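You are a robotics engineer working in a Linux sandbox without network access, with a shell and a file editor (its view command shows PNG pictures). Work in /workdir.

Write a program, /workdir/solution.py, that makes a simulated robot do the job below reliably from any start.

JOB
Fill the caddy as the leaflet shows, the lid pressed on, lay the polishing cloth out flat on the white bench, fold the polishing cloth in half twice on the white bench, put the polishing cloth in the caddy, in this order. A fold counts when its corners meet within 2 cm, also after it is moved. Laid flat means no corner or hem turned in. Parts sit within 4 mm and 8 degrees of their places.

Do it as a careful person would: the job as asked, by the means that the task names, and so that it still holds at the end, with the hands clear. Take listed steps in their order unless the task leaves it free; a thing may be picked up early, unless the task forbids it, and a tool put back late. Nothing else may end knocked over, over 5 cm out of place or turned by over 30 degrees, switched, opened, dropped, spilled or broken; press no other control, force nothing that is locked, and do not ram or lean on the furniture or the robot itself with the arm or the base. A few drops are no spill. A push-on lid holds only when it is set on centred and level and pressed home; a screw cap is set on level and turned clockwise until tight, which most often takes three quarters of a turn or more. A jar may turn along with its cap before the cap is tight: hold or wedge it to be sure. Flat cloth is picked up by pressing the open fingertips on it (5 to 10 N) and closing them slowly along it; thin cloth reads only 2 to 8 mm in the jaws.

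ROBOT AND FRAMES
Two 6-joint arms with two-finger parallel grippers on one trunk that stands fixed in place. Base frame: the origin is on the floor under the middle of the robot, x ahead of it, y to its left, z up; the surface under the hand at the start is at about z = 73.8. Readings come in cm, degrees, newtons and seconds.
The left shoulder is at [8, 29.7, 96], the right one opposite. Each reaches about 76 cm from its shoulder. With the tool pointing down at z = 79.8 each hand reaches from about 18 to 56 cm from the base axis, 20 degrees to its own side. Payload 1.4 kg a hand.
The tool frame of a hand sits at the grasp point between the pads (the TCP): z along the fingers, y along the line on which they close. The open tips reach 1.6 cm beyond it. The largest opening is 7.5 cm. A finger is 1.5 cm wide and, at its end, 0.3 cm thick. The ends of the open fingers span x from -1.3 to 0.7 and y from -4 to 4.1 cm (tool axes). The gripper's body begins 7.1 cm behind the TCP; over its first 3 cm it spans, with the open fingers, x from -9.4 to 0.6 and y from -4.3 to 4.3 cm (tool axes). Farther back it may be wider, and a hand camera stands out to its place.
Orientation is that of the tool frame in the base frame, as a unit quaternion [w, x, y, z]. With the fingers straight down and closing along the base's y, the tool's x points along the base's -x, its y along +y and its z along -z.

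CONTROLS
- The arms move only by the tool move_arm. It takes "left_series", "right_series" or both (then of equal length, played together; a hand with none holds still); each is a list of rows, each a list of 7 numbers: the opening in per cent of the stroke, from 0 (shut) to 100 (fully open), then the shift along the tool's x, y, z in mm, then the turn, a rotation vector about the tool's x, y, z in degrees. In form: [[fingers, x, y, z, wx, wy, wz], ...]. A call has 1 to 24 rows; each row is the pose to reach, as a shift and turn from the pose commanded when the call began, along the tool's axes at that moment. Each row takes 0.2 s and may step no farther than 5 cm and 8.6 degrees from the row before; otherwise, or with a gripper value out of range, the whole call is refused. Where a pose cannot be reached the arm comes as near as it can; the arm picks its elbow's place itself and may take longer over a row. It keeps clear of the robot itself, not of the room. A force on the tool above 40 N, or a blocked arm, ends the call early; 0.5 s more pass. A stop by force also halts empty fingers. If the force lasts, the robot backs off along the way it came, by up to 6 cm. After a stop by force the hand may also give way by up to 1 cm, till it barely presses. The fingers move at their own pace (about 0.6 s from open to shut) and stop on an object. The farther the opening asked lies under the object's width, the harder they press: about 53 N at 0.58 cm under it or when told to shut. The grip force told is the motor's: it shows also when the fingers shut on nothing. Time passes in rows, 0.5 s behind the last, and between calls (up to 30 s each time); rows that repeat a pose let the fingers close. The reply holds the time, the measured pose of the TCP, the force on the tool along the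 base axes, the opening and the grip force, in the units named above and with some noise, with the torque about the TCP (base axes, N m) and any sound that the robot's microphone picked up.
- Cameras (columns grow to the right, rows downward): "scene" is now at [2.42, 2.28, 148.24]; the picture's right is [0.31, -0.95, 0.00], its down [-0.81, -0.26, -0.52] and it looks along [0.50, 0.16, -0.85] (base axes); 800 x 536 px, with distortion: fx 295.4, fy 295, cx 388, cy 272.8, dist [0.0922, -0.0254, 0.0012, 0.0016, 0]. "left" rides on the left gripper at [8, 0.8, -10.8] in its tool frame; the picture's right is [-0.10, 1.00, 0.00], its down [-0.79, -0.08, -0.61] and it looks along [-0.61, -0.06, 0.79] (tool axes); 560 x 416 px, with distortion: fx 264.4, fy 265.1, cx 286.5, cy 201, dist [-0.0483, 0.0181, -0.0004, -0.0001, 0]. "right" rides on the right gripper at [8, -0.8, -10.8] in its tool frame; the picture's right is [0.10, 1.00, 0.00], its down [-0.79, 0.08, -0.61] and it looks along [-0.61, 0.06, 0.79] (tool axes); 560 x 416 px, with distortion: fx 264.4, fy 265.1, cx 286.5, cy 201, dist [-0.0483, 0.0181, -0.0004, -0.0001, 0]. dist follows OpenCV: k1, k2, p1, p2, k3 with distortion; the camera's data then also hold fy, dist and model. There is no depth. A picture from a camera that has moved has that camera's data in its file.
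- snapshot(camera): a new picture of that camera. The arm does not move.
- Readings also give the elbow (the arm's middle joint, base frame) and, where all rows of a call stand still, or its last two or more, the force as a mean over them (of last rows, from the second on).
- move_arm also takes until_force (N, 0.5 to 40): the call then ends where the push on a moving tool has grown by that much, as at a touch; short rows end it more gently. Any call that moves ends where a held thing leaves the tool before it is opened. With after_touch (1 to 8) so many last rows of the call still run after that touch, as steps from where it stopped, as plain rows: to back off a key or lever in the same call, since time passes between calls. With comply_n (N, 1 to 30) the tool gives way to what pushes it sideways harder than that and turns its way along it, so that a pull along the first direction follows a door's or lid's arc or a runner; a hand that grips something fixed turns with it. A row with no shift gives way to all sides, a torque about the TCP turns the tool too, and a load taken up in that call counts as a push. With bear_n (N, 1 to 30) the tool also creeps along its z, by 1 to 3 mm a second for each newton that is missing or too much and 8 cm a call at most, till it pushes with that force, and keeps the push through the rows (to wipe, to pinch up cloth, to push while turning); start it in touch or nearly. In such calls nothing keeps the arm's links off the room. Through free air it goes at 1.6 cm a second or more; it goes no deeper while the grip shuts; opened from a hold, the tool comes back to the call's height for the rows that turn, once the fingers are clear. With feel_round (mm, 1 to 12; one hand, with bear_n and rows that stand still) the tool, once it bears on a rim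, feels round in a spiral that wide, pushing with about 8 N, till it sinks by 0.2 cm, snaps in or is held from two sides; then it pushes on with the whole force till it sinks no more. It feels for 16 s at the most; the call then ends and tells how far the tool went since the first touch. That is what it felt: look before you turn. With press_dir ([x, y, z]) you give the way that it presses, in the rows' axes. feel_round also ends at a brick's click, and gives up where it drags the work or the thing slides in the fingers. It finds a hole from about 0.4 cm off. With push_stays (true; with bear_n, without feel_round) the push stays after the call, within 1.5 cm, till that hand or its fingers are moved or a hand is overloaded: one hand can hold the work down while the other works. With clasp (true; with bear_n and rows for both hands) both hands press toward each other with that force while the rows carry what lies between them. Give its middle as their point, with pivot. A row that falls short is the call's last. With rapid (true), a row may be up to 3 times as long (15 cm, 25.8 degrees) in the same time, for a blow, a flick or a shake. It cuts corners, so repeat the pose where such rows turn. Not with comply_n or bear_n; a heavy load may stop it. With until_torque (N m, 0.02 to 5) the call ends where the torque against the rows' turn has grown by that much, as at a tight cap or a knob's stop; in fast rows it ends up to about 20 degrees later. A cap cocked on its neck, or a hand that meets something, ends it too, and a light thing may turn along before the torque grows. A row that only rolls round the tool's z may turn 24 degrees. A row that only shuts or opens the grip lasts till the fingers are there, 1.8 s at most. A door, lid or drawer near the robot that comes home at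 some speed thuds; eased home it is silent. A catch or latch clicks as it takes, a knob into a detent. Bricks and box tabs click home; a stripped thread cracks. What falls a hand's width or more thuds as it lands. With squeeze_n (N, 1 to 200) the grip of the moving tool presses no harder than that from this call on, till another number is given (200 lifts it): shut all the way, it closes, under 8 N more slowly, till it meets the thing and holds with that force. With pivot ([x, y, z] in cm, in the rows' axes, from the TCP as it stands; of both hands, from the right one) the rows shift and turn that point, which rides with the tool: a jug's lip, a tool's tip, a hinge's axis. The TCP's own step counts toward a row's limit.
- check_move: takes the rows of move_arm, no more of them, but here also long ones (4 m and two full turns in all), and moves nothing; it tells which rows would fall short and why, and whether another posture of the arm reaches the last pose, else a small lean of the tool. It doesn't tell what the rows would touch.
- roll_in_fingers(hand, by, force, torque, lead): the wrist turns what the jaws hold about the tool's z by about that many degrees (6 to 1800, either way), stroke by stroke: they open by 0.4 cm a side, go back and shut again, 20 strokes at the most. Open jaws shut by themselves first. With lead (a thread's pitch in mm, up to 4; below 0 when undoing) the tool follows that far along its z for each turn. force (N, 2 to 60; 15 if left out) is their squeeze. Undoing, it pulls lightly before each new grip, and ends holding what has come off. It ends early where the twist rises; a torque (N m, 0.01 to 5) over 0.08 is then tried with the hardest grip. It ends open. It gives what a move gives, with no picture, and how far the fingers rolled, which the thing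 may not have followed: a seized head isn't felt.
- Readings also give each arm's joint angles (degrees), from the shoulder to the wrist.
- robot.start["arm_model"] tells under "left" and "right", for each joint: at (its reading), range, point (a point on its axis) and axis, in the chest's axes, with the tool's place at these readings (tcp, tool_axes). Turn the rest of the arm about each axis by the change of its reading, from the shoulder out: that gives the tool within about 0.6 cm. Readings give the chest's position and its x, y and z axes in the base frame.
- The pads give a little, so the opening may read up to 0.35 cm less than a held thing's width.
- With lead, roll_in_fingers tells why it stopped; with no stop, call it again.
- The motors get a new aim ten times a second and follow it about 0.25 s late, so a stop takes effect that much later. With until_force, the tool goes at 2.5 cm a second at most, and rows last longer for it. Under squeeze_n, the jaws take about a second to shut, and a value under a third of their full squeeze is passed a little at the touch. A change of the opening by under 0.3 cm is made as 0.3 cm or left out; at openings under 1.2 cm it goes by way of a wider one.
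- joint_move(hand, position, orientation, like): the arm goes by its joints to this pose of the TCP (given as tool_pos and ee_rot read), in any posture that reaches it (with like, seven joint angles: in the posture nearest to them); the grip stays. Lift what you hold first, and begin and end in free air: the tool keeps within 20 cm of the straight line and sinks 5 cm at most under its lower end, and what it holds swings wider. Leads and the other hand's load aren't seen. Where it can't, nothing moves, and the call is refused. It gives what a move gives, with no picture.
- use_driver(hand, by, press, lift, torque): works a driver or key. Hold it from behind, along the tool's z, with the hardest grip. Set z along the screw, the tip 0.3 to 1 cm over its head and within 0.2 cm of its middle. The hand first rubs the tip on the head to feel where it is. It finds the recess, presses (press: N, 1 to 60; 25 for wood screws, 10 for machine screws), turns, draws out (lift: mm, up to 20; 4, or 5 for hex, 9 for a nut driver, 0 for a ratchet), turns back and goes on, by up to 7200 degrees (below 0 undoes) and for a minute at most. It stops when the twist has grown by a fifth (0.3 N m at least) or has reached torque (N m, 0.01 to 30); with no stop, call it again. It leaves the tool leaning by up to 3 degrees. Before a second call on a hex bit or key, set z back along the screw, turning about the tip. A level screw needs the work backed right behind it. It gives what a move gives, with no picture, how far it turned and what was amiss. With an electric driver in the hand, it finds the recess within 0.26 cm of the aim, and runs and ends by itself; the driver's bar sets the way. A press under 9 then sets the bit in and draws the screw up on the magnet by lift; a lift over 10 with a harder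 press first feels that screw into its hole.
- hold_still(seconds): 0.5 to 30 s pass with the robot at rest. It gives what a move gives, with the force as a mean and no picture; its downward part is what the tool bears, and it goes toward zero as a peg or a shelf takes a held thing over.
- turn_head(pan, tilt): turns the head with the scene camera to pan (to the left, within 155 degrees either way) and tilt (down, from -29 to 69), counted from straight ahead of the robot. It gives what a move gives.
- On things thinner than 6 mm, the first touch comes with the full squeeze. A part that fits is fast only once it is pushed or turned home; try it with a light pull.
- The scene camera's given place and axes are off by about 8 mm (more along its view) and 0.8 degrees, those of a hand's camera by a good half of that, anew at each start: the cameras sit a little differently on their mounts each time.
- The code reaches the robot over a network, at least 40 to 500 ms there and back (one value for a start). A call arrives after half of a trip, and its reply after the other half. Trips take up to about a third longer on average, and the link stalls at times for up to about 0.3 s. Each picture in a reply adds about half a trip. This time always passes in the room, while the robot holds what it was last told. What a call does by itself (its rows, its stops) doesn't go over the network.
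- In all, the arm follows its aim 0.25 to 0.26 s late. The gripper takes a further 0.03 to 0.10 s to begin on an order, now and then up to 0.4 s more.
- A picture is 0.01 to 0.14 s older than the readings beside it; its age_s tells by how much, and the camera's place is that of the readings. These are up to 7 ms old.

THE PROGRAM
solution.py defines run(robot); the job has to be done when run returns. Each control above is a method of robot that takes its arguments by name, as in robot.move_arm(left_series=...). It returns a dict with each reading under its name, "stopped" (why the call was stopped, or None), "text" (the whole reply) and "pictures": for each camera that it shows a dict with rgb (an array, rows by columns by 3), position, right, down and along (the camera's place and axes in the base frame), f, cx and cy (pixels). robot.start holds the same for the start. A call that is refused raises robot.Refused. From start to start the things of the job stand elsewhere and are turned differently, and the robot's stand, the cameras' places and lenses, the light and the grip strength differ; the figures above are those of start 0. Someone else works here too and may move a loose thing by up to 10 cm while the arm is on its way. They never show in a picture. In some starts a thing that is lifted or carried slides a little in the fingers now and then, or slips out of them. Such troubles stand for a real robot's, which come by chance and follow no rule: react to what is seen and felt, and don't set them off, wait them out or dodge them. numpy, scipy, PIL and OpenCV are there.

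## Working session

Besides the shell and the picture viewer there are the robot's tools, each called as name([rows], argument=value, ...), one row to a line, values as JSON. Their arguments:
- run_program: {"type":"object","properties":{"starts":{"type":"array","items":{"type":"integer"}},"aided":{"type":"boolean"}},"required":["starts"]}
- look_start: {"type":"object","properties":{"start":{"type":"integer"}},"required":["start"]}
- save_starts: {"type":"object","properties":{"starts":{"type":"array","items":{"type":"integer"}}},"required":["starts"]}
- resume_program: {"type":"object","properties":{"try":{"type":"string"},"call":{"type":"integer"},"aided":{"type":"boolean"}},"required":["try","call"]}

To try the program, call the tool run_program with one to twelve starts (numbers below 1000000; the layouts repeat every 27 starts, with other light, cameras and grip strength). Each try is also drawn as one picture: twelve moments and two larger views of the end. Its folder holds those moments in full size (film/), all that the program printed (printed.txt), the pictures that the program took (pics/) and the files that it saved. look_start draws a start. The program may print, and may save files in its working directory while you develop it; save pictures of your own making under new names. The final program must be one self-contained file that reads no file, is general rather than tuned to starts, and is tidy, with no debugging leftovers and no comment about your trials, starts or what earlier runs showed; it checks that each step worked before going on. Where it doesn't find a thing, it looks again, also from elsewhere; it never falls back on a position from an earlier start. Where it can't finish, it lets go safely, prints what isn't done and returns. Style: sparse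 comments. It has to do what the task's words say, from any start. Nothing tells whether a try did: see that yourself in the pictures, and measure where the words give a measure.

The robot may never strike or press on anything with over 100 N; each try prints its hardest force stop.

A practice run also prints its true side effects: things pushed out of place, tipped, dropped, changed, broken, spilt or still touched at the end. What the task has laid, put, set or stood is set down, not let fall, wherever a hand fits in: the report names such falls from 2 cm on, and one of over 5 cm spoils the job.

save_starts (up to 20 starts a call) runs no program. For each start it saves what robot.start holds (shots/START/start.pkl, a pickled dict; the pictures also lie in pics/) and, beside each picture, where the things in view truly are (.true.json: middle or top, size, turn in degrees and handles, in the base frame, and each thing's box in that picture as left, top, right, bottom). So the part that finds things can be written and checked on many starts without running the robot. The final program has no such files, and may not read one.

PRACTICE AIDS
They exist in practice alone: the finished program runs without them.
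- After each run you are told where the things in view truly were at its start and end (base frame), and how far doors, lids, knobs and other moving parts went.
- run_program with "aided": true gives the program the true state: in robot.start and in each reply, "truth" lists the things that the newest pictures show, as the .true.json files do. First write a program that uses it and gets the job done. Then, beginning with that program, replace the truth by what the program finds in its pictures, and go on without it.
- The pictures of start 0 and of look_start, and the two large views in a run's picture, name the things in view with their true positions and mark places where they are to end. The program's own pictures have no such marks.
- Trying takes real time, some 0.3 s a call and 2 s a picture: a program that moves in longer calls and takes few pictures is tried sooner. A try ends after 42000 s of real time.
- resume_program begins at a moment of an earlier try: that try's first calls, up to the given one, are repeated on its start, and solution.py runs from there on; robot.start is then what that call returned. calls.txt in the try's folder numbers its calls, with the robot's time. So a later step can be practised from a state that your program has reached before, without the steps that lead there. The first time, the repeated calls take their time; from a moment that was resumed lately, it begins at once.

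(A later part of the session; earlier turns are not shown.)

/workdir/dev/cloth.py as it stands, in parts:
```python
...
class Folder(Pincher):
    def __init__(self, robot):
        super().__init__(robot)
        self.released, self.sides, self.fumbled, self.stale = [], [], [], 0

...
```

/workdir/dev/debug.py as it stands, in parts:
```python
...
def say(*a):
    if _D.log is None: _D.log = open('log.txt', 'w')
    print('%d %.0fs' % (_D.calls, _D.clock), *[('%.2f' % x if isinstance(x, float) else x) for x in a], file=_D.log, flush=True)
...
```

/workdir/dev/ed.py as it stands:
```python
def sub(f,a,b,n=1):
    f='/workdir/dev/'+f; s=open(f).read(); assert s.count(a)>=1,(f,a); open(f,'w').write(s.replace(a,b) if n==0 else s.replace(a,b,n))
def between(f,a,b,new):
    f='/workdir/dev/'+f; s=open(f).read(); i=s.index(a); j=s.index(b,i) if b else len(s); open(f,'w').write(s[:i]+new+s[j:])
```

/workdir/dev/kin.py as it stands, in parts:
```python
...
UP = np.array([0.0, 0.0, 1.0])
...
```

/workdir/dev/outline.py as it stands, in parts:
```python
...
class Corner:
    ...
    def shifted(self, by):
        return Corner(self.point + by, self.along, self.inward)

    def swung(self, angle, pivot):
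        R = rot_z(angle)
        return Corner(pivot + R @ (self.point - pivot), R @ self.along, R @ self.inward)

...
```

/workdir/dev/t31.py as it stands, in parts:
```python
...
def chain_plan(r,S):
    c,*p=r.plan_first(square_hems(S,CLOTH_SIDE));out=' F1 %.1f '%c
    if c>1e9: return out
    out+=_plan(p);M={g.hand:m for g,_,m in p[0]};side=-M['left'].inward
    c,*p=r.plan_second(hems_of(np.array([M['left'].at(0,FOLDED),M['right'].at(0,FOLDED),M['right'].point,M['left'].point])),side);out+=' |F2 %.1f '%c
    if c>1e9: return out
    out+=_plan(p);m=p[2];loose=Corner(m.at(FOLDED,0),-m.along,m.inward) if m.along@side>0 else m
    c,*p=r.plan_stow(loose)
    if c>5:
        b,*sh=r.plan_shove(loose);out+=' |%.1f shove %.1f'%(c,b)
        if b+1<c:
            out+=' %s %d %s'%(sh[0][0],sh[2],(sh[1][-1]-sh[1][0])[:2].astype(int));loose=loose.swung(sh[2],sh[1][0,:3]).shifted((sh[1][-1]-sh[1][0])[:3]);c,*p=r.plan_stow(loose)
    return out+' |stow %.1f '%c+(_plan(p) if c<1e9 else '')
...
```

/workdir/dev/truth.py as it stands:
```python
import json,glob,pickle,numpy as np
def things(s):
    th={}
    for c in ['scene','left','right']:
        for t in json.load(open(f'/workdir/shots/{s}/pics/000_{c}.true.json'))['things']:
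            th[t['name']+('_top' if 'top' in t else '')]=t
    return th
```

```bash
cd /workdir/dev && sed -n 274,396p cloth.py
```

```text
    def settle(self, ways):
        """Goes to the start of the ways and lets the hanging cloth swing out."""
        self.carry({hand: way[:1] for hand, way in ways.items()}, 1.2, free=True)
        self.read(self.robot.hold_still(seconds=2.5))

    def onto(self, corner, grip, azimuth, course):
        """The way on which a held hem comes down onto a corner, with the fingers pointing ever more toward the cloth."""
        azimuth += wrap(heading(corner.inward) + 90 - azimuth, 180)
        bank = grip.bank * np.sign(left_of(toward(azimuth)) @ corner.inward)
        return [stance_at(corner.at(grip.aside, grip.short + back, grip.low + z), azimuth, bank=bank * share) for back, z, share in course]

    def lay(self, hands, turns, grip):
        def ending(corner, azimuth):
            return self.onto(Corner(corner.at(0, length), corner.along, -corner.inward), grip, azimuth, ((6, 3.5, 0.7), (0, 0, 1)))

        length = HANG[len(hands)] - 7
        width = self.span() + 2 * grip.aside if len(hands) == 2 else 12.0
        ways, corners = self.plan_trail(turns, range(-6, 9, 3), (length / 2, width / 2), grip, ending)
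        self.settle(ways)
        self.carry({hand: way[1:] for hand, way in ways.items()})
        self.let_go(hands, corners[hands[0]].inward)
        return {hand: way[-1, :3] for hand, way in ways.items()}

    def spread(self, outline, luck):
        """Lifts the cloth by one or two tips and lays it down again, more open and with its other side up."""
        hold, ways = self.best_hold(outline, luck)
        by_hem = isinstance(hold.get("left"), Corner)
        squares = {hand: 0.6 if by_hem else tip.square for hand, tip in hold.items()}
        self.released = [(tip.point, 0.0) for tip in hold.values()]
        if by_hem:
            self.take_hem(ways, hold)
        for hand in [] if by_hem else sorted(hold, key=lambda hand: -squares[hand]):
            self.take_tip(hand, ways[hand][0], hold[hand])
        self.carry({hand: way[1:3] for hand, way in ways.items()})
        if len(hold) == 2:
            self.stretch()
        hands = [hand for hand in hold if self.has_cloth(hand)]
        if not hands:
            raise Slip("the cloth has slipped")
        self.park([hand for hand in hold if hand not in hands])
        if len(hands) == 2 and outline.area > 0.45 * CLOTH_SIDE ** 2:
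            a, b = hold["left"].point, hold["right"].point
            behind = (outline.points.mean(0) - a) @ left_of(a - b) > 0
            ends = self.lay(hands, [180 * behind], HEM if by_hem else TIP)
        else:
            ends = self.lay(hands, range(0, 360, 180 if len(hands) == 2 else 30), TIP)
        self.released = [(ends[hand], squares[hand]) for hand in hands]

    def skim(self, hand, stance, outward):
        """Opens the jaws on the cloth: one finger pins it, while the other skims outward over it."""
        self.touch(hand, stance, 6)
        self.play({hand: [(self.pushing(hand, self.reach(hand, moved(self.stance[hand], outward * 0.6 * gap))[0], -UP * 6), gap)
                          for gap in np.linspace(self.grip[hand], STROKE, 12)[1:]]})
        self.stance[hand] = moved(stance, outward * 0.6 * STROKE)
        self.carry({hand: [moved(self.stance[hand], UP * 4), drawn_back(stance)]})

    def smooth(self, corner, lack):
        """Looks closely at a corner and strokes it open if need be."""
        start = stance_at(self.grounded(corner.point + corner.diagonal * 5), heading(corner.diagonal) + 90)
        cost, ways = min((self.choose({hand: [start]}, 28, flip=0.5) for hand in HANDS), key=by_score)
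        dbg("lay", self, cost, ways)
        if not ways:
            return
        (hand, (start,)), = ways.items()
        start[5] = -3 * np.sign(left_of(toward(start[3])) @ corner.diagonal)
        outward = np.sign(start[5]) * left_of(toward(start[3]))
        self.make_way(ways)
        self.hover(hand, start, 0.5)
        for run, aside in ((min(2.4 * lack + 2, 8.5), 0), (5, 0.5), (4.5, -0.5)) if lack > TURNED_IN else ((4.5, 0),):
            outline = self.close_look(hand, corner.point)
            found = outline.corner(corner) or corner
            dbg("corner", self, outline, corner, found); dbg("lack", self, float(outline.lack(found)))
            if outline.lack(found) < 0.7:
                break
            start[:3] = self.grounded(found.at(0.7 + aside, 0.7 - aside) - outward * (run - 1))
            self.skim(hand, start, outward)
            self.jaws(hand, 0.5)

    def shove(self, ways):
        """Presses the open fingers on the cloth and slides it along."""
        self.make_way(ways)
        for hand, way in ways.items():
            self.hover(hand, way[0], STROKE)
        for hand, way in ways.items():
            self.touch(hand, way[0], 4)
        self.bear({hand: [(stance, STROKE) for stance in np.linspace(way[0], way[-1], 36)] for hand, way in ways.items()}, 4)
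        self.stance.update({hand: way[-1] for hand, way in ways.items()})
        self.carry({hand: [drawn_back(way[-1])] for hand, way in ways.items()})

    def align(self, outline):
        """Slides the spread cloth onto the site if it is easier to fold there. Gives its outline."""
        hems, site = outline.hems(), self.site
        if self.plan_first(hems)[0] < self.plan_first(square_hems(site, CLOTH_SIDE))[0] + 1.5:
            return outline
        turn = wrap(heading(hems[0][0].along) - heading(site[:3, 0]), 90)
        start = pose(rot_z(turn) @ site[:3, :3], outline.quad().mean(0))
        trials = [{hand: np.linspace(*[stance_at(self.grounded(apply(T, [x, y * SIDE[hand], 0])), heading(T[:3, 0])) for T in (start, site)], 3)
                   for hand in HANDS} for x, y in ((-4, 10), (-9, 11))]
        cost, ways = min((self.choose(trial, 80, flip=2) for trial in trials), key=by_score)
        dbg("lay", self, cost, ways); dbg("align", self, float(turn), start[:2, 3] - site[:2, 3])
        if not ways:
            return outline
        self.shove(ways)
        return self.see_cloth()

    def tidy(self, outline):
        outline = self.align(outline)
        blunt = [corner for corner, _ in outline.hems() if outline.lack(corner) > 0.45]
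        for corner in blunt:
            self.smooth(corner, outline.lack(corner))
        return self.see_cloth() if blunt else outline

    # Planning the folds

    def grips_on(self, grip, corner, onward=lambda grip: []):
        """The tilts at which a hand can sweep a hem and go on, as (cost, grip, the arm's balls on the way)."""
        for cost, tilt in zip(grip.dislike, (0, 12, 24)):
            grip = grip._replace(tilt=tilt)
            course = grip.course(corner)
            strain, balls = self.strain(grip.hand, course + onward(grip), len(course))
            if balls:
                yield cost + strain, grip, balls
```

```bash
cd /workdir/dev && cat outline.py && cat cdbg.py && cat t54.py && cat t53.py
```

```text
# ---------------------------------------------------------------- the cloth's outline

CLOTH_SIDE = 29.7
FOLDED = 14.4
LEVEL = np.array([1.0, 1.0, 0.0])


def left_of(v):
    return np.cross(UP, v)


def yellowness(view):
    r, g, b = cv2.split(view.smooth / view.white.astype(np.float32))
    return (np.minimum(r, g) - b) / (0.5 * (r + g) + 0.04)


class Vertex:
    """A tip of the outline; square tells how much it looks like a free corner of the cloth."""

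    def __init__(self, index, point, inward, square):
        self.index, self.point, self.inward, self.square = index, point, inward, square


class Corner:
    """A square corner, with the ways along one of its hems and inward from that hem."""

    def __init__(self, point, along, inward):
        self.point, self.along, self.inward = point, along, inward
        self.diagonal, self.spin = unit(along + inward), np.sign(left_of(along) @ inward)

    def at(self, along, inward, up=0.0):
        return self.point + self.along * along + self.inward * inward + UP * up

    def turned(self):
        return Corner(self.point, self.inward, self.along)

    def shifted(self, by):
        return Corner(self.point + by, self.along, self.inward)

    def swung(self, angle, pivot):
        R = rot_z(angle)
        return Corner(pivot + R @ (self.point - pivot), R @ self.along, R @ self.inward)

    def pointed(self):
        """With its diagonal as the way inward."""
        return self.swung(-45 * self.spin, self.point)


def hems_of(quad):
    """Each side's two corners, anticlockwise."""
    return [(Corner(a, unit(b - a), left_of(unit(b - a))), Corner(b, unit(a - b), left_of(unit(b - a))))
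            for a, b in zip(quad, np.roll(quad, -1, 0))]


def square_hems(T, side):
    return hems_of(apply(T, np.array([[-1, -1, 0], [1, -1, 0], [1, 1, 0], [-1, 1, 0]]) * side / 2))


def facing(hems):
    """Each corner with the one that it meets when the cloth is folded over from its hem."""
    return [list(zip(ends, mates[::-1])) for ends, mates in zip(hems, hems[2:] + hems[:2])]


class Outline:
    """The cloth's rim in one picture, laid onto a level plane; it runs anticlockwise."""

    CELL, STEP = 0.125, 0.25

    def __init__(self, view, plane, half, bare):
        self.plane, self.half = plane, np.array(half, float)
        grid = plane_grid(plane, half, self.CELL)
        px = view.project(grid)
        self.known = view.shows(px) & (apply(inv(view.T), grid)[..., 2] > 1) & (sample(np.float32(bare), px) > 0.5)
        rich = yellowness(view)
        rough = cloth_mask(view, bare & view.clear)
        full = np.median(rich[rough]) if rough.any() else 1.0
        near = cv2.dilate(np.uint8(rough), np.ones((5, 5), np.uint8))
        self.mask = ndimage.binary_fill_holes((sample(rich * near, px) > 0.42 * full) & self.known)
        shade = np.log(sample(np.float32(view.smooth[..., :2] / view.white[..., :2]).sum(2), px) + 0.05)
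        self.relief = ndimage.gaussian_gradient_magnitude(shade, 1.5) / self.CELL
        self.area = self.mask.sum() * self.CELL ** 2
        self.inside = cv2.distanceTransform(np.uint8(np.pad(self.known, 1)), cv2.DIST_L2, 3)[1:-1, 1:-1] * self.CELL
        rims = cv2.findContours(np.uint8(self.mask), cv2.RETR_EXTERNAL, cv2.CHAIN_APPROX_NONE)[0]
        self.rims = [self.trace(rim) for rim in sorted(rims, key=cv2.contourArea, reverse=True) if len(rim) > 50]
        self.points, self.seen = self.rims[0] if self.rims else (np.zeros((0, 3)), np.zeros(0, bool))

    def trace(self, rim):
        cells = rim[::-1 if cv2.contourArea(rim, True) > 0 else 1, 0, ::-1].astype(float)
        cells = ndimage.gaussian_filter1d(cells, 1.2, axis=0, mode="wrap")
        run = np.r_[0, np.cumsum(norm(np.diff(cells, axis=0)))] * self.CELL
        cells = np.column_stack([np.interp(np.arange(0, run[-1], self.STEP), run, c) for c in cells.T])
        return self.place(cells), sample(self.inside, cells[:, ::-1]) > 0.4

    def place(self, cells):
        return apply(self.plane, np.c_[cells * self.CELL - self.half, np.zeros(len(cells))])

    def cells(self, points):
        return ((apply(inv(self.plane), points)[..., :2] + self.half) / self.CELL)[..., ::-1]

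    def share(self, points):
        """How many of these points show, and how many of those show cloth, as shares."""
        px = self.cells(points)
        known = sample(self.inside, px) > 0.2
        return known.mean(), (sample(np.float32(self.mask), px) * known).sum() / max(known.sum(), 1)

    def stretch(self, index, first, last):
        return self.points[(index + np.arange(round(first / self.STEP), round(last / self.STEP) + 1)) % len(self.points)]

    def vertices(self):
        P, found = self.points, []
        legs = [unit(np.roll(P, -k * 10, 0) - P) for k in (1, -1)]
        bend = np.degrees(np.arctan2(np.cross(legs[0], legs[1])[:, 2], (legs[0] * legs[1]).sum(1))) % 360
        for i in np.flatnonzero((bend == ndimage.minimum_filter1d(bend, 17, mode="wrap")) & (bend < 145) & self.seen):
            ahead, behind = self.stretch(i, 0.75, 6), self.stretch(i, -6, -0.75)[::-1]
            ways = [unit(leg[-1] - leg[0]) for leg in (ahead, behind)]
            crooked = max(np.abs((leg - leg[0]) @ left_of(way)).max() for leg, way in zip((ahead, behind), ways))
            angle = np.degrees(np.arccos(ways[0] @ ways[1]))
            flaws = ((angle - 90) / 16) ** 2 + ((bend[i] - 94) / 18) ** 2 + (crooked / 0.4) ** 2
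            found.append(Vertex(i, P[i], unit(legs[0][i] + legs[1][i]), 1 / (1 + flaws)))
        return found

    def bulge(self, a, b):
        """How far the rim strays from the straight line between two vertices."""
        count = len(self.points)
        between = self.points[(a.index + np.linspace(0, wrap(b.index - a.index, count), 40).astype(int)) % count]
        return np.abs((between - a.point) @ left_of(unit(b.point - a.point))).max()

    def quad(self):
        """The corners, anticlockwise, of the four straight sides that fit the rim best."""
        P, normals, offsets = self.points, [], []
        way = unit(np.roll(P, -8, 0) - np.roll(P, 8, 0))
        yaw = np.degrees(np.angle(np.exp(4j * np.arctan2(way[:, 1], way[:, 0])).sum())) / 4
        for along in map(toward, yaw + np.arange(0, 360, 90)):
            x, y = (P[way @ along >= min(0.8, np.sort(way @ along)[-3])] @ axis for axis in (along, left_of(along)))
            slope, offset = 0.0, np.median(y)
            for scale in (1.0, 0.5, 0.3):
                slope, offset = np.polyfit(x, y, 1, w=1 / np.hypot(scale, y - slope * x - offset))
            normals.append((left_of(along) - slope * along)[:2])
            offsets.append(offset)
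        return np.array([np.r_[np.linalg.pinv([normals[k - 1], normals[k]]) @ [offsets[k - 1], offsets[k]], P[0, 2]] for k in range(4)])

    def hems(self):
        return hems_of(self.quad())

    def hem(self, side):
        return min(self.hems(), key=lambda ends: ends[0].inward @ side)

    def lack(self, corner):
        """How far the cloth stays behind a square corner, along its diagonal."""
        return min(((P - corner.point) @ corner.diagonal).min() for P, _ in self.rims)

    def stray(self, a, b):
        """How far the rim strays from the side between two corners, apart from its ends."""
        run, off = np.array([a.along, a.inward]) @ (self.points - a.point).T
        return np.abs(off[(run > 5.5) & (run < norm(a.point - b.point) - 5.5) & (off < 7)]).max(initial=0)

    def ruffle(self, a, b):
        """How much a ridge or edge shows along the inside of a side, as where the hem is turned in."""
        band = np.array([[a.at(run, off) for off in np.arange(1.2, 6, 0.2)] for run in np.linspace(3, norm(a.point - b.point) - 3, 30)])
        return np.median(sample(self.relief, self.cells(band)).max(1))

    def flaw(self, sides):
        """Over 1 if this isn't the cloth halved once toward each of the sides, or spread out but for its corners."""
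        hems = self.hems()
        wrong = [norm(a.point - b.point) - (FOLDED if any(abs(a.along @ side) > 0.7 for side in sides) else CLOTH_SIDE) for a, b in hems]
        lack, stray = max(self.lack(a) for a, _ in hems), max(self.stray(a, b) for a, b in hems)
        dbg("flaw", self, wrong, lack, stray)
        return max(np.abs(wrong).max() / 1.3, lack / (1.5 if sides else 3.6), stray / 1.3)

    def tip(self, point, inward, within=3.5):
        """The outermost seen point of the rim near this one, or None."""
        best = None
        for P, seen in self.rims:
            depth = (P - point) @ inward
            peak = depth == ndimage.minimum_filter1d(depth, 17, mode="wrap")
            for p in P[peak & ndimage.minimum_filter1d(seen, 3, mode="wrap") & (norm((P - point) * LEVEL) < within)]:
                best = p if best is None or norm(p - point) < norm(best - point) else best
        return best

    def corner(self, near, width=None):
        """Finds a square corner again by its hem and the edges that show at the hem's ends; or gives None."""
        if not self.rims:
            return None
        P = np.vstack([P[seen] for P, seen in self.rims])
        N = np.vstack([left_of(unit(np.roll(P, -3, 0) - np.roll(P, 3, 0)))[seen] for P, seen in self.rims])
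        for band in (6.0, 3.5, 2.0, 1.0, 0.6, 0.5):
            edges = [near, near.turned()] + ([Corner(near.at(width, 0), near.inward, -near.along)] if width else [])
            rows, misses = [np.diag([0.05, 0.05, 6.0])], [np.zeros(3)]
            for edge in edges:
                run, off = np.array([edge.along, edge.inward]) @ (P - edge.point).T
                on = (np.abs(off) < band) & (N @ edge.inward > 0.9) & (run > 1 - band)
                on &= run < (14 if not width else width if edge is near else 9)
                on &= on.sum() >= 5
                if edge is near and not on.any():
                    return None
                weight = np.interp(run[on], [1, 4, 8, 14], [0.2, 1, 1, 0.6]) / np.hypot(1, 3 * off[on] / band)
                weight /= 1 if edge.point is near.point else 2
                turn = left_of(P[on] - near.point) @ edge.inward
                rows.append(np.c_[np.tile(edge.inward[:2], (on.sum(), 1)), turn] * weight[:, None])
                misses.append(off[on] * weight)
            dx, dy, turn = np.linalg.lstsq(np.vstack(rows), np.concatenate(misses), rcond=None)[0]
            near = Corner(near.point + [dx, dy, 0], *np.array([near.along, near.inward]) @ rot_z(np.degrees(turn)).T)
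        return near


def _DL(rig, p):
    a = apply(inv(rig.bench), p); return np.round(np.stack([a[..., 0] + BENCH_HALF[0], BENCH_HALF[1] - a[..., 1], a[..., 2]], -1), 1)
def _corners(rig):
    c = _D.truth.get('polishing cloth')
    if not c or 'own_corners' not in c: return None
    return np.array(c['own_corners']) + apply(rig.world.place('caddy'), UP * 1.5) - _D.truth['caddy']['centre']
def _meet(P):
    if P is None: return ''
    D = spatial.distance.cdist(P, P)
    return 'MEET %s all %.1f xy %.1f' % (np.round(min([D[0, 1], D[2, 3]], [D[0, 3], D[1, 2]], key=max), 1), D.max(), spatial.distance.pdist(P[:, :2]).max())
def dbg_flaw(o, *m): o.measures = m
def dbg_cloth(rig, o, sides):
    v = _D.view; S = 6
    d, l = np.meshgrid(np.arange(47, -3, -1 / S), np.arange(-1, 64, 1 / S), indexing='ij')
    im = sample(v.rgb, v.project(apply(rig.bench, np.stack([d - BENCH_HALF[0], BENCH_HALF[1] - l, 0 * d], -1))))
    def px(p): a = _DL(rig, v.at_height(v.project(p), rig.world.level)); return np.array([int((a[1] + 1) * S), int((47 - a[0]) * S)])
    for t in o.vertices(): cv2.putText(im, '%.0f' % (100 * t.square), tuple(px(t.point - t.inward * 2) + [-8, 4]), 0, 0.45, (255, 0, 0), 1)
    P = _corners(rig); f = o.flaw(sides)
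    for k, p in enumerate(P if P is not None else []):
        cv2.circle(im, tuple(px(p)), 2, (0, 0, 255), -1); cv2.putText(im, str(k), tuple(px(p) + [3, -3]), 0, 0.4, (0, 0, 255), 1)
    dbg('image', rig, 'top', im)
    say('CLOTH', len(sides), 'area %.2f' % (o.area / CLOTH_SIDE ** 2), 'flaw', float(f), *[np.round(m, 1) for m in o.measures if f < 3], *(('open', _D.truth['polishing cloth']['lies_open'], np.round(P[:, 2] - rig.world.level, 1) if f < 3 else '', _meet(P) if sides else '') if P is not None else ()))
    if f < 1.5 or not getattr(_D, 'once', 0): _D.once = 1; dbg('stage', rig, 's%d' % _D.calls); _D.notes.pop()
    _D.notes.append('%s%.0f' % ('aFG'[len(sides)], 100 * o.area / CLOTH_SIDE ** 2))
    _D.n = getattr(_D, 'n', 0) + 1
    if _D.n > globals().get('MAXN', 99) or (globals().get('STRICT') and sides and f > 1): raise KeyError('enough')
def dbg_close(rig, v, o): o.view = v
def dbg_corner(rig, o, c, f):
    im = sample(o.view.rgb, o.view.project(plane_grid(o.plane, o.half, o.CELL)))
    def px(p): return tuple(np.round((apply(inv(o.plane), p)[:2] + o.half) / o.CELL).astype(int)[::-1].tolist())
    cv2.circle(im, px(c.point), 2, (255, 0, 0), -1)
    for leg in (f.along, f.inward) if f else []: cv2.line(im, px(f.point), px(f.point + 6 * leg), (0, 0, 255), 1)
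    P = _corners(rig); b = ''; A = np.array([c.along, c.inward, UP])
    if P is not None and f:
        low = P[P[:, 2] < rig.world.level + 2.5]; b = (f.point - low[np.argmin(norm((low - f.point) * LEVEL))]) if len(low) else np.zeros(3)
        _D.bias = {**getattr(_D, 'bias', {}), o.view.hand: b * LEVEL * (norm(b * LEVEL) < 2)}; b = np.round(A @ b, 1)
    say('  corner', f and np.round(A @ (f.point - c.point), 1)[:2], 'seen-true', b)
    cv2.imwrite('k%03d.jpg' % _D.calls, im[::-1, ::-1, ::-1])
def dbg_hold(rig, value, cost, hold): say('  hold', float(value), float(cost), *['%s %s %.2f' % (h[0], _DL(rig, t.point)[:2], getattr(t, 'square', 9)) for h, t in hold.items()])
def _ways(rig, ways): return ['%s %s>%s roll %.0f>%.0f tilt %d bank %d lean %s' % (h[0], *[_DL(rig, s[:3])[:2].round().astype(int) for s in w[[0, -1]]], *[s[3] - heading(s[:3] - arm_root(h)) for s in w[[0, -1]]], w[0, 4], w[-1, 5], rig.reach(h, w[-1])[1]) for h, w in (ways or {}).items()]
def dbg_lay(rig, cost, ways): say('  lay', float(cost), *_ways(rig, ways))
def dbg_half(rig, S): _D.half = {h: '%.1f/%.0f' % (rig.gap(h), rig.state[h + '_finger_force']) for h in S}
def dbg_pinch(rig, S): say('  pinch', *['%s %s %.2f %s' % (h[0], _D.half[h], rig.gap(h), s[3:].round()) for h, s in S.items()], getattr(_D, 'level', ''))
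def _fmt(v): return '[' + ' '.join('%.1f' % x for x in v) + ']'
def dbg_end(rig):
    rig.look(); say('END', _meet(_corners(rig))); _D.notes.append(_meet(_corners(rig)))
def dbg_tell(rig, tag, hand, c):
    if not globals().get('DOWN'): return
    v = _D.view if tag == 'under' else rig.look(hand); cv2.imwrite('m%03d.jpg' % _D.calls, v.rgb[40:380, 95:475, ::-1]); P = _corners(rig); A = np.array([c.along, c.inward, UP]); o = rig.grounded(c.point)
    if P is not None: say('T', hand[0], tag, '%.2f' % rig.gap(hand), 'tip', _fmt(A @ (rig.tips(hand) - o)), 'b %d l' % rig.stance[hand][5], rig.reach(hand, rig.stance[hand])[1], *['%d' % k + _fmt(A @ (p - o)) for k, p in enumerate(P) if norm((p - c.point) * LEVEL) < (17 if rig.sides else 9)], _meet(P) if tag == 'off' else '')
def dbg_site(rig, cost, T): say('SITE', float(cost), T[:2, 3].round(), round(heading(T[:3, 0])))
def _plan(p):
    if not p: return ''
    if isinstance(p[0], list): return ' '.join('%s t%d' % (g.hand[0], g.tilt) for g, c, m in p[0]) + ' pin t%d tow %d' % (p[1][4], p[2])
    return '%s t%d a%.0f at %s in %d pin t%d' % (p[0].hand[0], p[0].tilt, p[0].aside, p[1].point[:2].astype(int), heading(p[1].inward), p[3][4])
def dbg_fold(rig, cost, p): say('FOLD', float(cost), _plan(p) if cost < 1e9 else '')
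def dbg_lack(rig, lack):
    P = _corners(rig); say('  lack', lack, *(['D %.1f/%.1f z' % (norm((P[0] - P[2])[:2]), norm((P[1] - P[3])[:2])), _fmt(P[:, 2] - rig.world.level), np.argmin(norm(P - rig.tips(_D.view.hand)))] if P is not None else []))
# compact story of the cloth per start
import sys,glob,re
for d in sorted(glob.glob('/workdir/runs/%s_*'%sys.argv[1])):
    o=[];on=False
    for l in open(d+'/log.txt'):
        w=l.split()
        if len(w)<3: continue
        k=w[2]
        if k=='CLOTH': on=True;o.append('\n   %s:%s%s/%s'%(w[0],'aFG'[int(w[3])],w[5],w[7][:-1]) if w[3]!='0' and '-v' in sys.argv else '|%s:%s%s/%s'%(w[0],'aFG'[int(w[3])],w[5][2:] if w[5][0]=='0' else w[5],w[7][:-1]))
        elif not on: continue
        elif k=='pinch': o.append(('H' if len(re.findall(r' [lr] ',l))>1 else 'p')+','.join(x[2:] for x in re.findall(r'/-?\d+ (\d\.\d\d)',l)))
        elif k=='lack': o.append('k'+w[3][:3])
        elif k=='slip': o.append('!'+' '.join(w[5:8]))
        elif k=='sweep': o.append('S%s%s/%s'%(w[3][0],w[-2],w[-1]))
        elif k=='FOLD': o.append('FOLD'+w[3][:3])
        elif k=='SITE': o.append('SITE'+w[3][:3])
        elif k=='END': o.append(' '.join(w[2:]))
        if k=='CLOTH' and 'MEET' in l: o.append(l[l.index('MEET')+5:].strip().split(' all')[0])
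    print(d[-3:],' '.join(o)[:int(sys.argv[2]) if len(sys.argv)>2 else 900])
# corner positions per stage in the stack frame (u from fold-1 hems, v from fold-2 hems), layers A B C D, relative to B
import sys,glob,re,pickle,numpy as np
np.set_printoptions(precision=1,suppress=True,linewidth=200)
def P(l): return {int(k):np.array(list(map(float,v.split()))) for k,v in re.findall(r' (\d)\[([-\d. ]+)\]',l)}
R={'F':[],'G':[],'S':[]}
for run in sys.argv[1:]:
  for d in sorted(glob.glob('/workdir/runs/%s_*'%run)):
    L=open(d+'/log.txt').read().splitlines()
    idx=[i for i,l in enumerate(L) if ' FOLD ' in l and ' tow ' in l]
    if not idx: continue
    L=L[idx[-1]:]; offs=[l for l in L if ' T ' in l and ' off ' in l]; lifts=[l for l in L if ' T ' in l and ' lift ' in l]
    folds=[l for l in L if ' FOLD ' in l and ' a' in l]
    if len(offs)<2: continue
    g=P(offs[1]); mv=list(P(lifts[0]))
    if len(g)<4 or len(mv)!=2: continue
    f=P([l for l in L if ' T ' in l and ' down ' in l][0]); top=max(f,key=lambda k:f[k][2]); bot=min(f,key=lambda k:f[k][2]); tops={top,(bot+2)%4}
    C=[k for k in mv if k in tops][0]; D=[k for k in mv if k not in tops][0]; B=(D+2)%4; A=(C+2)%4
    far=' a10' in folds[0]; G=np.array([g[k] for k in (A,B,C,D)])*[-1 if far else 1,1,1]; G[:,:2]-=G[1,:2].copy()
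    out='%s %s G %s'%(d[-12:],folds[0].split()[4:7],' '.join(str(p) for p in G)); R['G'].append(G)
    if len(offs)>2 and len(P(offs[2]))==4:
        s=P(offs[2]); S=np.array([s[k] for k in (A,B,C,D)]); S[:,:2]-=S[1,:2].copy(); S[:,2]-=0.6
        S=min((S,S[:,[1,0,2]]),key=lambda X:np.abs(X-G).sum()); R['S'].append(S); out+='\n%33s S %s'%('',' '.join(str(p) for p in S))
    print(out)
from scipy.spatial.distance import pdist
for k in 'GS':
    X=np.array(R[k]); m=np.median(X,0); print(k,'median',*m); Y=X-m*[1,1,0]
    print('  xy',np.array([pdist(x[:,:2]).max() for x in X]),'3D',np.array([pdist(x).max() for x in X]));print('  comp xy',np.array([pdist(x[:,:2]).max() for x in Y]),'3D',np.array([pdist(x).max() for x in Y]))
```

```bash
cd /workdir/dev && python - <<'E'
from ed import *
sub('t31.py',"out+=' %s %d %s'%(sh[0][0],sh[2],(sh[1][-1]-sh[1][0])[:2].astype(int));loose=loose.swung(sh[2],sh[1][0,:3]).shifted((sh[1][-1]-sh[1][0])[:3])","(h,w),=sh[0].items();out+=' %s %d %s'%(h[0],sh[1],(w[-1]-w[0])[:2].astype(int));loose=loose.swung(sh[1],w[0,:3]).shifted((w[-1]-w[0])[:3])")
sub('cloth.py',"self.released, self.sides, self.fumbled, self.stale = [], [], [], 0","self.released, self.sides, self.fumbled, self.stale, self.onward = [], [], [], 0, UP")
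sub('t54.py',"k=='slip'","k in('slip','SLIP')")
sub('t54.py',"        elif k=='lack'","        elif k=='align': o.append('AL'+w[3][:3])\n        elif k=='lack'")
E
cat >> cdbg.py <<'E'
def dbg_align(rig, turn, shift): say('  align', turn, np.round(shift, 1))
E
cat debug.py | head -90; cat build.py
```

```text
import time as _time, pickle as _pickle, os as _os, traceback as _tb
np.set_printoptions(precision=2, suppress=True, linewidth=200)
_N = {'tin':'beeswax tin','lid':'tin lid','brush':'round wax brush','flask':'small oil flask','cork':'cork block','stand':'brush stand','caddy':'caddy','cloth':'polishing cloth'}
class _D:
    log = None; calls = 0; truth = {}; clock = 0; replies = []; last = {}; notes = []; mates = {}
class Spy:
    def __init__(self, robot):
        self.r = robot; self.start = robot.start; self.Refused = robot.Refused; self.note(robot.start, 'start', {})
    def note(self, r, name, k):
        t = r.get('truth')
        for x in ((t['things'] if isinstance(t, dict) else t) if t else []):
            _D.truth[x['name'] + ('_top' if 'top' in x else '')] = x
        _D.clock = r.get('clock', _D.clock); _D.last = r
        slim = {a: b for a, b in r.items() if a not in ('pictures', 'text')}
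        slim['pictures'] = {c: {a: b for a, b in p.items() if a != 'rgb'} for c, p in r.get('pictures', {}).items()}
        _D.replies.append((name, k, slim))
        odd = {a: b for a, b in slim.items() if b and not a.startswith(('left_', 'right_', 'chest', 'head', 'clock', 'truth', 'pictures', 'arm_model')) and 'joints allow' not in a and 'stops so far' not in a}
        if odd and _D.calls > getattr(_D, 'quiet', 0): _D.quiet = _D.calls + 6 * ('stopped' not in odd); say('  !', str(odd).replace(' hand out of reach, approached as far as the arm can', '')[:110])
    def __getattr__(self, name):
        def f(**k):
            if _time.time() - _D.t0 > globals().get('LIMIT', 3000): raise KeyError('time')
            r = getattr(self.r, name)(**k); _D.calls += 1; self.note(r, name, k); return r
        return f
def say(*a):
    if _D.log is None: _D.log = open('log.txt', 'w')
    print('%d %.0fs' % (_D.calls, _D.clock), *[('%.2f' % x if isinstance(x, float) else x) for x in a], file=_D.log, flush=True)
def _err(rig, name):
    t = _D.truth.get(_N.get(name))
    if t is None or name not in rig.world.on: return ''
    return 'err %s' % (apply(rig.world.place(name), UP * SHAPES[name].height / 2) - t['centre'])
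def dbg(kind, rig, *a):
    if kind == 'follow':
        paths, why = a
        say('    follow', *['%s n%d %s' % (h[0], len(p), rig.q[h] - p[-1][0]) for h, p in paths.items()], why or '')
    elif kind == 'look':
        a[0].n = _D.calls; _D.view = a[0]
        _D.replies[-1][2]['view'] = dict(T=a[0].T, white=getattr(a[0], 'white', None), q=dict(rig.q), bench=rig.bench if 'bench' in rig.world.slot else None, tools={h: rig.tool(h) for h in HANDS}, gaps={h: rig.gap(h) for h in HANDS}, clear=np.packbits(a[0].clear), things={n: rig.world.place(n) for n in rig.world.on})
    elif kind == 'observe':
        view, name, support = a
        say('   obs', view.hand, name, float(support), _err(rig, name))
        if support < 0.62:
            im = view.rgb.copy(); im[~view.clear] //= 2
            for p in np.round(edge_pixels(view, SHAPES[name], inv(view.T) @ rig.world.place(name))[1]).astype(int): im[p[1]:p[1] + 2, p[0]:p[0] + 2] = (255, 0, 255)
            cv2.imwrite('o%03d_%s.jpg' % (view.n, name), im[:, :, ::-1])
    elif kind == 'track': say('  track', a[0].hand, a[1], float(a[2]), a[3] is not None and a[3][:3, 3], a[3] is not None and a[3][2, 2] < .9 and 'LYING')
    elif kind == 'route': say('   route', a[0], a[1], float(a[2]), a[3])
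    elif kind == 'plan':
        b = a[1]; say('PLAN', a[0], float(b[0]), *((b[1], b[2].tilt, b[2].azimuth, b[3], b[4] is not None and b[4][:3, 3]) if len(b) > 2 else a[2:]))
    elif kind == 'at': say('  at', a[1], (rig.tool(a[0]) - a[2])[:3, 3], rig.state[a[0] + '_wrist_force'])
    elif kind == 'align': say('  align', *a)
    elif kind == 'say': say('  ', a[1], rig.tool(a[0])[:3, 3], rig.gap(a[0]), rig.state[a[0] + '_wrist_force'])
    elif kind == 'slip': say('SLIP', a[0]); _D.notes.append('%d:%s' % (_D.calls, a[0]))
    elif kind == 'stage':
        say('STAGE', *a); _D.notes.append('%s@%d' % (a[0], _D.calls))
        _pickle.dump({k: v.__dict__ if k == 'world' else v for k, v in rig.__dict__.items() if k not in ('robot', 'state')}, open('state_%s.pkl' % a[0], 'wb'))
    elif kind == 'image': cv2.imwrite('c%03d_%s.jpg' % (_D.calls, a[0]), a[1][:, :, ::-1])
    elif 'dbg_' + kind in globals(): globals()['dbg_' + kind](rig, *a)
    else: say(kind, *a)
_run = run
def run(robot):
    t = _D.t0 = _time.time()
    try:
        _run(Spy(robot))
    except Exception:
        say(_tb.format_exc()); print(_tb.format_exc().splitlines()[-1])
    print(' '.join(_D.notes)[-400:], 'real %.0fs' % (_time.time() - t))
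    _pickle.dump(_D.replies, open('replies.pkl', 'wb'))
import sys,re,os
mods=['kin','view','shapes','body','world','find','rig','parts']+[m for m in ('outline','hands','cloth') if os.path.exists(f'/workdir/dev/{m}.py')]
final=sys.argv[1]=='final'
src=''.join(open(f'/workdir/dev/{m}.py').read() for m in mods+(['job'] if final else sys.argv[1:]+['cdbg','debug']))
if final: src=re.sub(r'(?m)^ *dbg\(.*\n','',src)
compile(src,'solution.py','exec')
open('/workdir/solution.py','w').write(src);print(src.count('\n'),'lines')
```

```bash
cd /workdir/dev && cat body.py
```

```text
# ---------------------------------------------------------------- the robot's body

STROKE = 7.5
FINGER_OUTLINE = np.array([[0.77, 1.96, -4.86], [0.7, 0.67, -1.58], [0.64, 0.13, 1.55], [0.0, 0, 1.37],
                           [-0.65, 0, 1.26], [-2.12, 0, -0.54], [-4.02, 0, -3.57]])
FINGER_BODY = np.array([[x, y, z] for z, far, thick in (
    (1.4, -0.65, 0.3), (0.6, -1.25, 0.4), (-0.3, -2.0, 0.5), (-1.3, -2.6, 0.7), (-2.4, -3.3, 1.05),
    (-3.6, -4.05, 1.5), (-5.2, -5.1, 2.15), (-7.1, -6.2, 2.3))
    for x in np.linspace(0.72, far, 3 if z > -2 else 5) for y in (0, thick)])
FINGER_SLIDE = np.vstack([rectangle([-4.3, 0.3, z], [5.1, 2.2]) for z in (-6.8, -9.5)])
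PALM = np.array([[x, y, z] for x in np.linspace(-9.4, 0.7, 6) for y in np.linspace(-4.3, 4.3, 5)
                 for z in (-6.9, -10.2) if z > -8 or abs(y) > 4])
CAMERA_SIZE = 1.6
SHELF = Box([23.5, 81, 4])
SHELF_AT = np.array([3.5, 0, 85.6])
BALL = unit([[a, b, c] for a in (-1, 0, 1) for b in (-1, 0, 1) for c in (-1, 0, 1) if a or b or c])


def both_fingers(points, gap):
    return [(points + [0, gap / 2, 0]) * [1, s, 1] for s in (1, -1)]


def gripper_parts(gap):
    return both_fingers(FINGER_BODY, gap) + both_fingers(FINGER_SLIDE, gap) + [PALM]


def tip_drop(R, gap=0.0):
    """How far the lowest point of the fingers lies below the TCP."""
    return -(np.vstack(both_fingers(FINGER_OUTLINE[2:], gap)) @ R[2, :3]).min()


def limbs(hand, q):
    """Upper arm, elbow, forearm, wrist, two motors, camera stalk and camera as (end, end, radius)."""
    T, (shoulder, elbow, fore, wrist) = chain(hand, q)
    bend = elbow + rot_z(q[0]) @ rot_y(q[1] + q[2] - 90) @ [5, 0, 5.5]
    motor, foot, lens = apply(T, [[-4.4, 0, -11], [-2, 0, -12.5], [8.6, 0.8 * SIDE[hand], -11.6]])
    knuckle = wrist + rot_z(q[0]) @ rot_y(sum(q[1:4]) - 90) @ [-1, 0, 5.5]
    return [(shoulder, elbow, 4.2), (elbow, bend, 5.4), (bend, fore, 4.6), (fore, wrist, 4.8), (wrist, knuckle, 3.4),
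            (wrist, motor, 3.4), (foot, lens, 0.8), (lens, lens, CAMERA_SIZE)]


def limb_balls(hand, q):
    a, b, radius = (np.array(v) for v in zip(*limbs(hand, q)))
    t = np.linspace(0, 1, 5)[:, None]
    return (a[:, None] + t * (b - a)[:, None]).reshape(-1, 3), np.repeat(radius, len(t))


def arm_balls(hand, q):
    """Arm and hand as balls, with the gap that the robot keeps between the arms' links."""
    centres, radii = limb_balls(hand, q)
    radii[:25] += np.repeat([1, 1, 1, 1, 2], 5)
    return np.c_[np.vstack([centres, apply(fk(hand, q), [[-4.4, 0, -8], [-1, 0, -2]])]), np.r_[radii, 5.5, 2.5]]


def apart(a, b):
    return (spatial.distance.cdist(a[:, :3], b[:, :3]) - a[:, 3:] - b[:, 3]).min()


def bent(q, least):
    """The same posture with the elbow bent at least so far."""
    return q + max(0, least - q[2]) * np.array([0, -0.5, 1, -0.5, 0, 0])


def row_share(hand, a, b):
    """The step between two sets of joint readings, as a share of the longest row."""
    step = untwist(inv(fk(hand, a)) @ fk(hand, b))
    return max(norm(step[:3]) / 5.0, norm(step[3:]) / 8.6)


class Trouble(Exception):
    """The job can't go on."""


class Slip(Trouble):
    """A step went wrong and may be tried again."""


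class Blocked(Slip):
    """A step can't be done with things lying as they do."""


class Arms:
    """Drives the soft joints. Friction makes each trail its order by a slack, which is learnt on the way."""

    STIFFNESS = np.array([1.3, 1.25, 1.3, 0.37, 0.25, 0.25])

    def __init__(self, robot):
        self.robot = robot
        self.q, self.heard = {}, []
        self.synced = dict.fromkeys(HANDS, False)
        self.read(robot.start)
        self.order = dict(self.q)
        self.way = {hand: np.zeros(6) for hand in HANDS}
        self.lag = {hand: np.c_[np.zeros(6), [0.26, 0.88, 0.56, 0.5, 0.48, 0.38]] for hand in HANDS}
        self.doubt = {hand: np.tile(np.diag([0.1, 0.02]), (6, 1, 1)) for hand in HANDS}
        self.grip = {hand: self.gap(hand) if self.state[hand + "_finger_force"] < 5 else 0.0 for hand in HANDS}

    def read(self, reply):
        if "left_tool_pos" in reply:
            self.state = reply
            for hand in HANDS:
                R = Rotation.from_quat(np.roll(reply[hand + "_ee_rot"], -1)).as_matrix()
                self.q[hand] = ik(hand, pose(R, reply[hand + "_tool_pos"]), False)
                self.synced[hand] &= not self.overstretched(hand)
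        if reply.get("heard"):
            self.heard.append(str(reply["heard"]))
        return reply

    def gap(self, hand):
        return self.state[hand + "_finger_gap"]

    def overstretched(self, hand):
        return self.state[hand + "_joint angles"][3] < 10

    def sync(self, hand):
        """Makes the commanded pose a known one, with the elbow up; for a hand in free air."""
        if not self.synced[hand]:
            q = bent(self.q[hand], 30 * self.overstretched(hand))
            T, side = fk(hand, q), SIDE[hand]
            try:
                reply = self.robot.joint_move(hand=hand, position=T[:3, 3].tolist(),
                                              orientation=np.roll(Rotation.from_matrix(T[:3, :3]).as_quat(), 1).tolist(),
                                              like=np.r_[-side * q[0], q[1], 0, q[2:4], 90 + side * q[4], -side * q[5]].tolist())
            except self.robot.Refused:
                return
            self.read(reply)
            self.order[hand], self.way[hand], self.synced[hand] = q, np.zeros(6), not reply["stopped"]
            self.lag[hand][:, 0] = 0

    def play(self, orders, **options):
        """Plays each hand's (joint orders, opening) rows together. Gives why they ended early, if so."""
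        rows = {hand: [(self.order[hand], self.grip[hand])] for hand in orders}
        for k in range(max(map(len, orders.values()))):
            goal = {hand: series[min(k, len(series) - 1)] for hand, series in orders.items()}
            for count in itertools.count(2):
                steps = {hand: np.linspace(rows[hand][-1][0], goal[hand][0], count) for hand in orders}
                if all(row_share(hand, a, b) < 0.93 for hand, qs in steps.items() for a, b in zip(qs, qs[1:])):
                    break
            for hand, qs in steps.items():
                rows[hand] += [(q, goal[hand][1]) for q in qs[1:]]
        scale = np.repeat([10, 1], 3)
        for first in range(1, max(map(len, rows.values())), 24):
            series = {}
            for hand in orders:
                back = inv(fk(hand, self.order[hand]))
                part = rows[hand][first:first + 24]
                series[hand + "_series"] = [
                    np.r_[np.clip(100 * grip / STROKE, 0, 100), untwist(back @ fk(hand, q)) * scale].tolist()
                    for q, grip in part]
                self.order[hand], self.grip[hand] = part[-1]
            reply = self.read(self.robot.move_arm(**series, **options))
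            why = reply["stopped"] or next((f"short: {v}" for k, v in reply.items() if "out of reach" in k), None)
            if why:
                self.synced = dict.fromkeys(HANDS, False)
                for hand in orders:
                    self.order[hand], self.way[hand] = self.q[hand], np.zeros(6)
                return why
        return None

    def follow(self, paths, free=True, press=0.0, **options):
        """Makes the joints themselves follow the rows; learns from where they end up if the hand is free."""
        orders, moved, start = {}, {}, dict(self.q)
        for hand, path in paths.items():
            at, (sag, slack) = self.q[hand], self.lag[hand].T
            orders[hand], moved[hand] = [], np.zeros(6, bool)
            for q, grip in path:
                going = np.abs(q - at) > 0.04
                self.way[hand] = np.where(going, np.sign(q - at), self.way[hand])
                at = np.where(going, q, at)
                moved[hand] |= going
                lead = self.way[hand] * slack * np.where(moved[hand], 1, 0.7) + self.give(hand, q, -UP * press)
                orders[hand].append((at + sag + lead, grip))
        why = self.play(orders, **options)
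        for hand, path in paths.items() if free and not why else []:
            miss, P = path[-1][0] - self.q[hand], self.doubt[hand]
            drift = 0.012 + min(0.003 * norm(self.q[hand] - start[hand]), 0.08) if self.synced[hand] else 1.0
            P += np.array([0.3, 1, 1, 1, 0.4, 0.4])[:, None, None] * np.diag([drift, 0.0003])
            H = np.c_[np.ones(6), self.way[hand]] * moved[hand][:, None]
            spread = (P @ H[..., None])[..., 0]
            gain = spread / ((spread * H).sum(1, keepdims=True) + 0.04 + 0.2 * (self.q[hand][2] < 40))
            self.lag[hand] = np.clip(self.lag[hand] + gain * np.clip(miss, -2.5, 2.5)[:, None], [-3, 0], [3, 1.5])
            self.synced[hand] &= np.abs(miss).max() < 4
            P -= gain[..., None] * spread[:, None]
        dbg("follow", self, paths, why)
        return why

    def give(self, hand, q, force):
        return np.degrees(jacobian(hand, q)[:3].T) @ force / 100 / self.STIFFNESS

    def pushing(self, hand, q, force):
        """The orders with which the tool, held at q, pushes with this force."""
        give, (sag, slack) = self.give(hand, q, force), self.lag[hand].T
        return q + sag + give + slack * np.clip(give, -1, 1) * 0.6
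```

```bash
cd /workdir/dev && cat lib.py | head -20; (timeout 280 python t31.py 13 17 > /tmp/a.txt 2>&1 &) ; timeout 280 python t31.py 2 18 > /tmp/b.txt 2>&1; sleep 5; cat /tmp/a.txt /tmp/b.txt; cat t55.py
```

```text
import sys,time,os; sys.path.insert(0,'/workdir/dev')
from util import *
from truth import things
MODS=[m for m in ('kin','view','shapes','body','world','find','rig','parts','outline','hands','cloth','job') if os.path.exists(f'/workdir/dev/{m}.py')]
def dbg(*a,**k): pass
for m in MODS: exec(compile(open(f'/workdir/dev/{m}.py').read(),f'/workdir/dev/{m}.py','exec'))
NAMES={'tin':'beeswax tin','lid':'tin lid','brush':'round wax brush','flask':'small oil flask','cork':'cork block','stand':'brush stand','caddy':'caddy'}
def joints(st,h):
    a=st[h+'_joint angles'];s=SIDE[h]
    return np.array([-s*a[0],a[1],a[3],a[4],s*(a[5]-90),-s*a[6]])
def mask_robot(v,st):
    B=inv(v.T);m=v.hull(apply(B,SHELF.corners+SHELF_AT),3)
    for h in HANDS:
        q=joints(st,h)
        for a,b,r in limbs(h,q): m|=v.hull(apply(B,np.vstack([a+BALL*(r+.7),b+BALL*(r+.7)])),3)
        for P in gripper_parts(7.5): m|=v.hull(apply(B@fk(h,q),P),5)
    v.clear=~m
def draw(v,shape,T,im,c=(255,0,255)):
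    _,px,_=edge_pixels(v,shape,T)
    for p in np.round(px).astype(int): im[p[1],p[0]]=c
13 10.5 [45 20] 0 13s  F1 2.9 l t12 r t24 pin t36 tow 12 |F2 1.1 l t12 a10 at [35 35] in -90 pin t35 |inf shove 2.6 l -57 [-4  0] |stow 2.2 r t24 a0 at [36  2] in 122 pin t46 17s
17 19.3 [57 10] -6 3s  F1 9.1 l t12 r t24 pin t36 tow 16 |F2 6.1 l t24 a10 at [44 26] in -96 pin t24 |inf shove 3.0 l -96 [ 4 -4] |stow 0.4 r t12 a0 at [44 -5] in 77 pin t46 6s
2 9.4 [52 -8] 18 42s  F1 2.9 r t12 l t24 pin t36 tow 16 |F2 1.8 r t24 a10 at [ 43 -26] in 108 pin t24 |inf shove 3.2 l 152 [0 0] |stow 1.5 r t0 a0 at [35 -9] in 80 pin t46 50s
18 21.9 [ 55 -17] 14 60s  F1 5.3 r t12 l t24 pin t36 tow 16 |F2 0.7 r t12 a10 at [ 45 -35] in 104 pin t35 |inf shove 2.7 r 139 [ 0 -4] |stow 0.9 r t12 a0 at [ 37 -19] in 63 pin t46 65s
# head view of each corner of flat states, with lack and the true displacement
from lib import *
def state(f):
    s=pickle.load(open(f,'rb'));r=Folder.__new__(Folder);w=World.__new__(World);w.__dict__.update(s.pop('world'));r.__dict__.update(s);r.world=w;return r
def head(d,n):
    r=state(f'{d}/state_s{n}.pkl');v=get_view(d,max(k for k in looks(d) if k<=n));zone=r.bench@pose(p=[-12,0,0.1])
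    bare=~v.hull(apply(inv(v.T)@r.world.place('caddy'),SHAPES['caddy'].corners),2)
    return r,v,Outline(v,zone,(27,49),bare),np.array(v.truth['polishing cloth']['own_corners'])
if __name__=='__main__':
  rows=[]
  for d in sorted(glob.glob('/workdir/runs/%s_*'%sys.argv[1])):
    L=[l.split() for l in open(d+'/log.txt') if len(l.split())>3]
    for i,w in enumerate(L):
        if w[2]=='CLOTH' and w[3]=='0' and float(w[7])<1.3:
            ks=[]
            for x in L[i+1:]:
                if x[2]=='CLOTH': break
                if x[2]=='lack': ks.append((int(x[-1]),x[3]))
            if not ks: continue
            r,v,o,P=head(d,int(w[0]));C=[c for c,_ in o.hems()];idx=[np.argmin(norm(P-c.point)) for c in C]
            P=P+apply(r.world.place('caddy'),UP*1.5)-v.truth['caddy']['centre'];mid=np.array(v.truth['polishing cloth']['centre'])+P[0]-v.truth['polishing cloth']['own_corners'][0]
            for c,k in zip(C,idx): rows.append((21.0-norm((P[k]-mid)[:2]),P[k,2]-r.world.level,o.lack(c),[b for a,b in ks if a==k][:1],d[-3:],w[0],k,c.point[0]))
  rows.sort(key=lambda r:-r[0])
  for r in rows:
    if r[0]>1.3 or r[2]>0.85 or (r[3] and (r[3][0]=='None' or float(r[3][0])>0.85)): print('in %.1f z %.1f head %.1f close %s %s:%s c%d x%.0f'%(r[:3]+(''.join(r[3]),)+r[4:]))
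  print(len(rows))
```

```bash
cd /workdir/dev && python build.py job opt && (nohup python t31.py 0 1 3 4 5 6 7 8 9 10 11 12 > /tmp/a.txt 2>&1 &) ; cd /workdir/dev; (nohup python t31.py 14 15 16 19 20 21 22 23 24 25 26 > /tmp/b.txt 2>&1 &) ; echo ok
```

```text
3107 lines
ok
```

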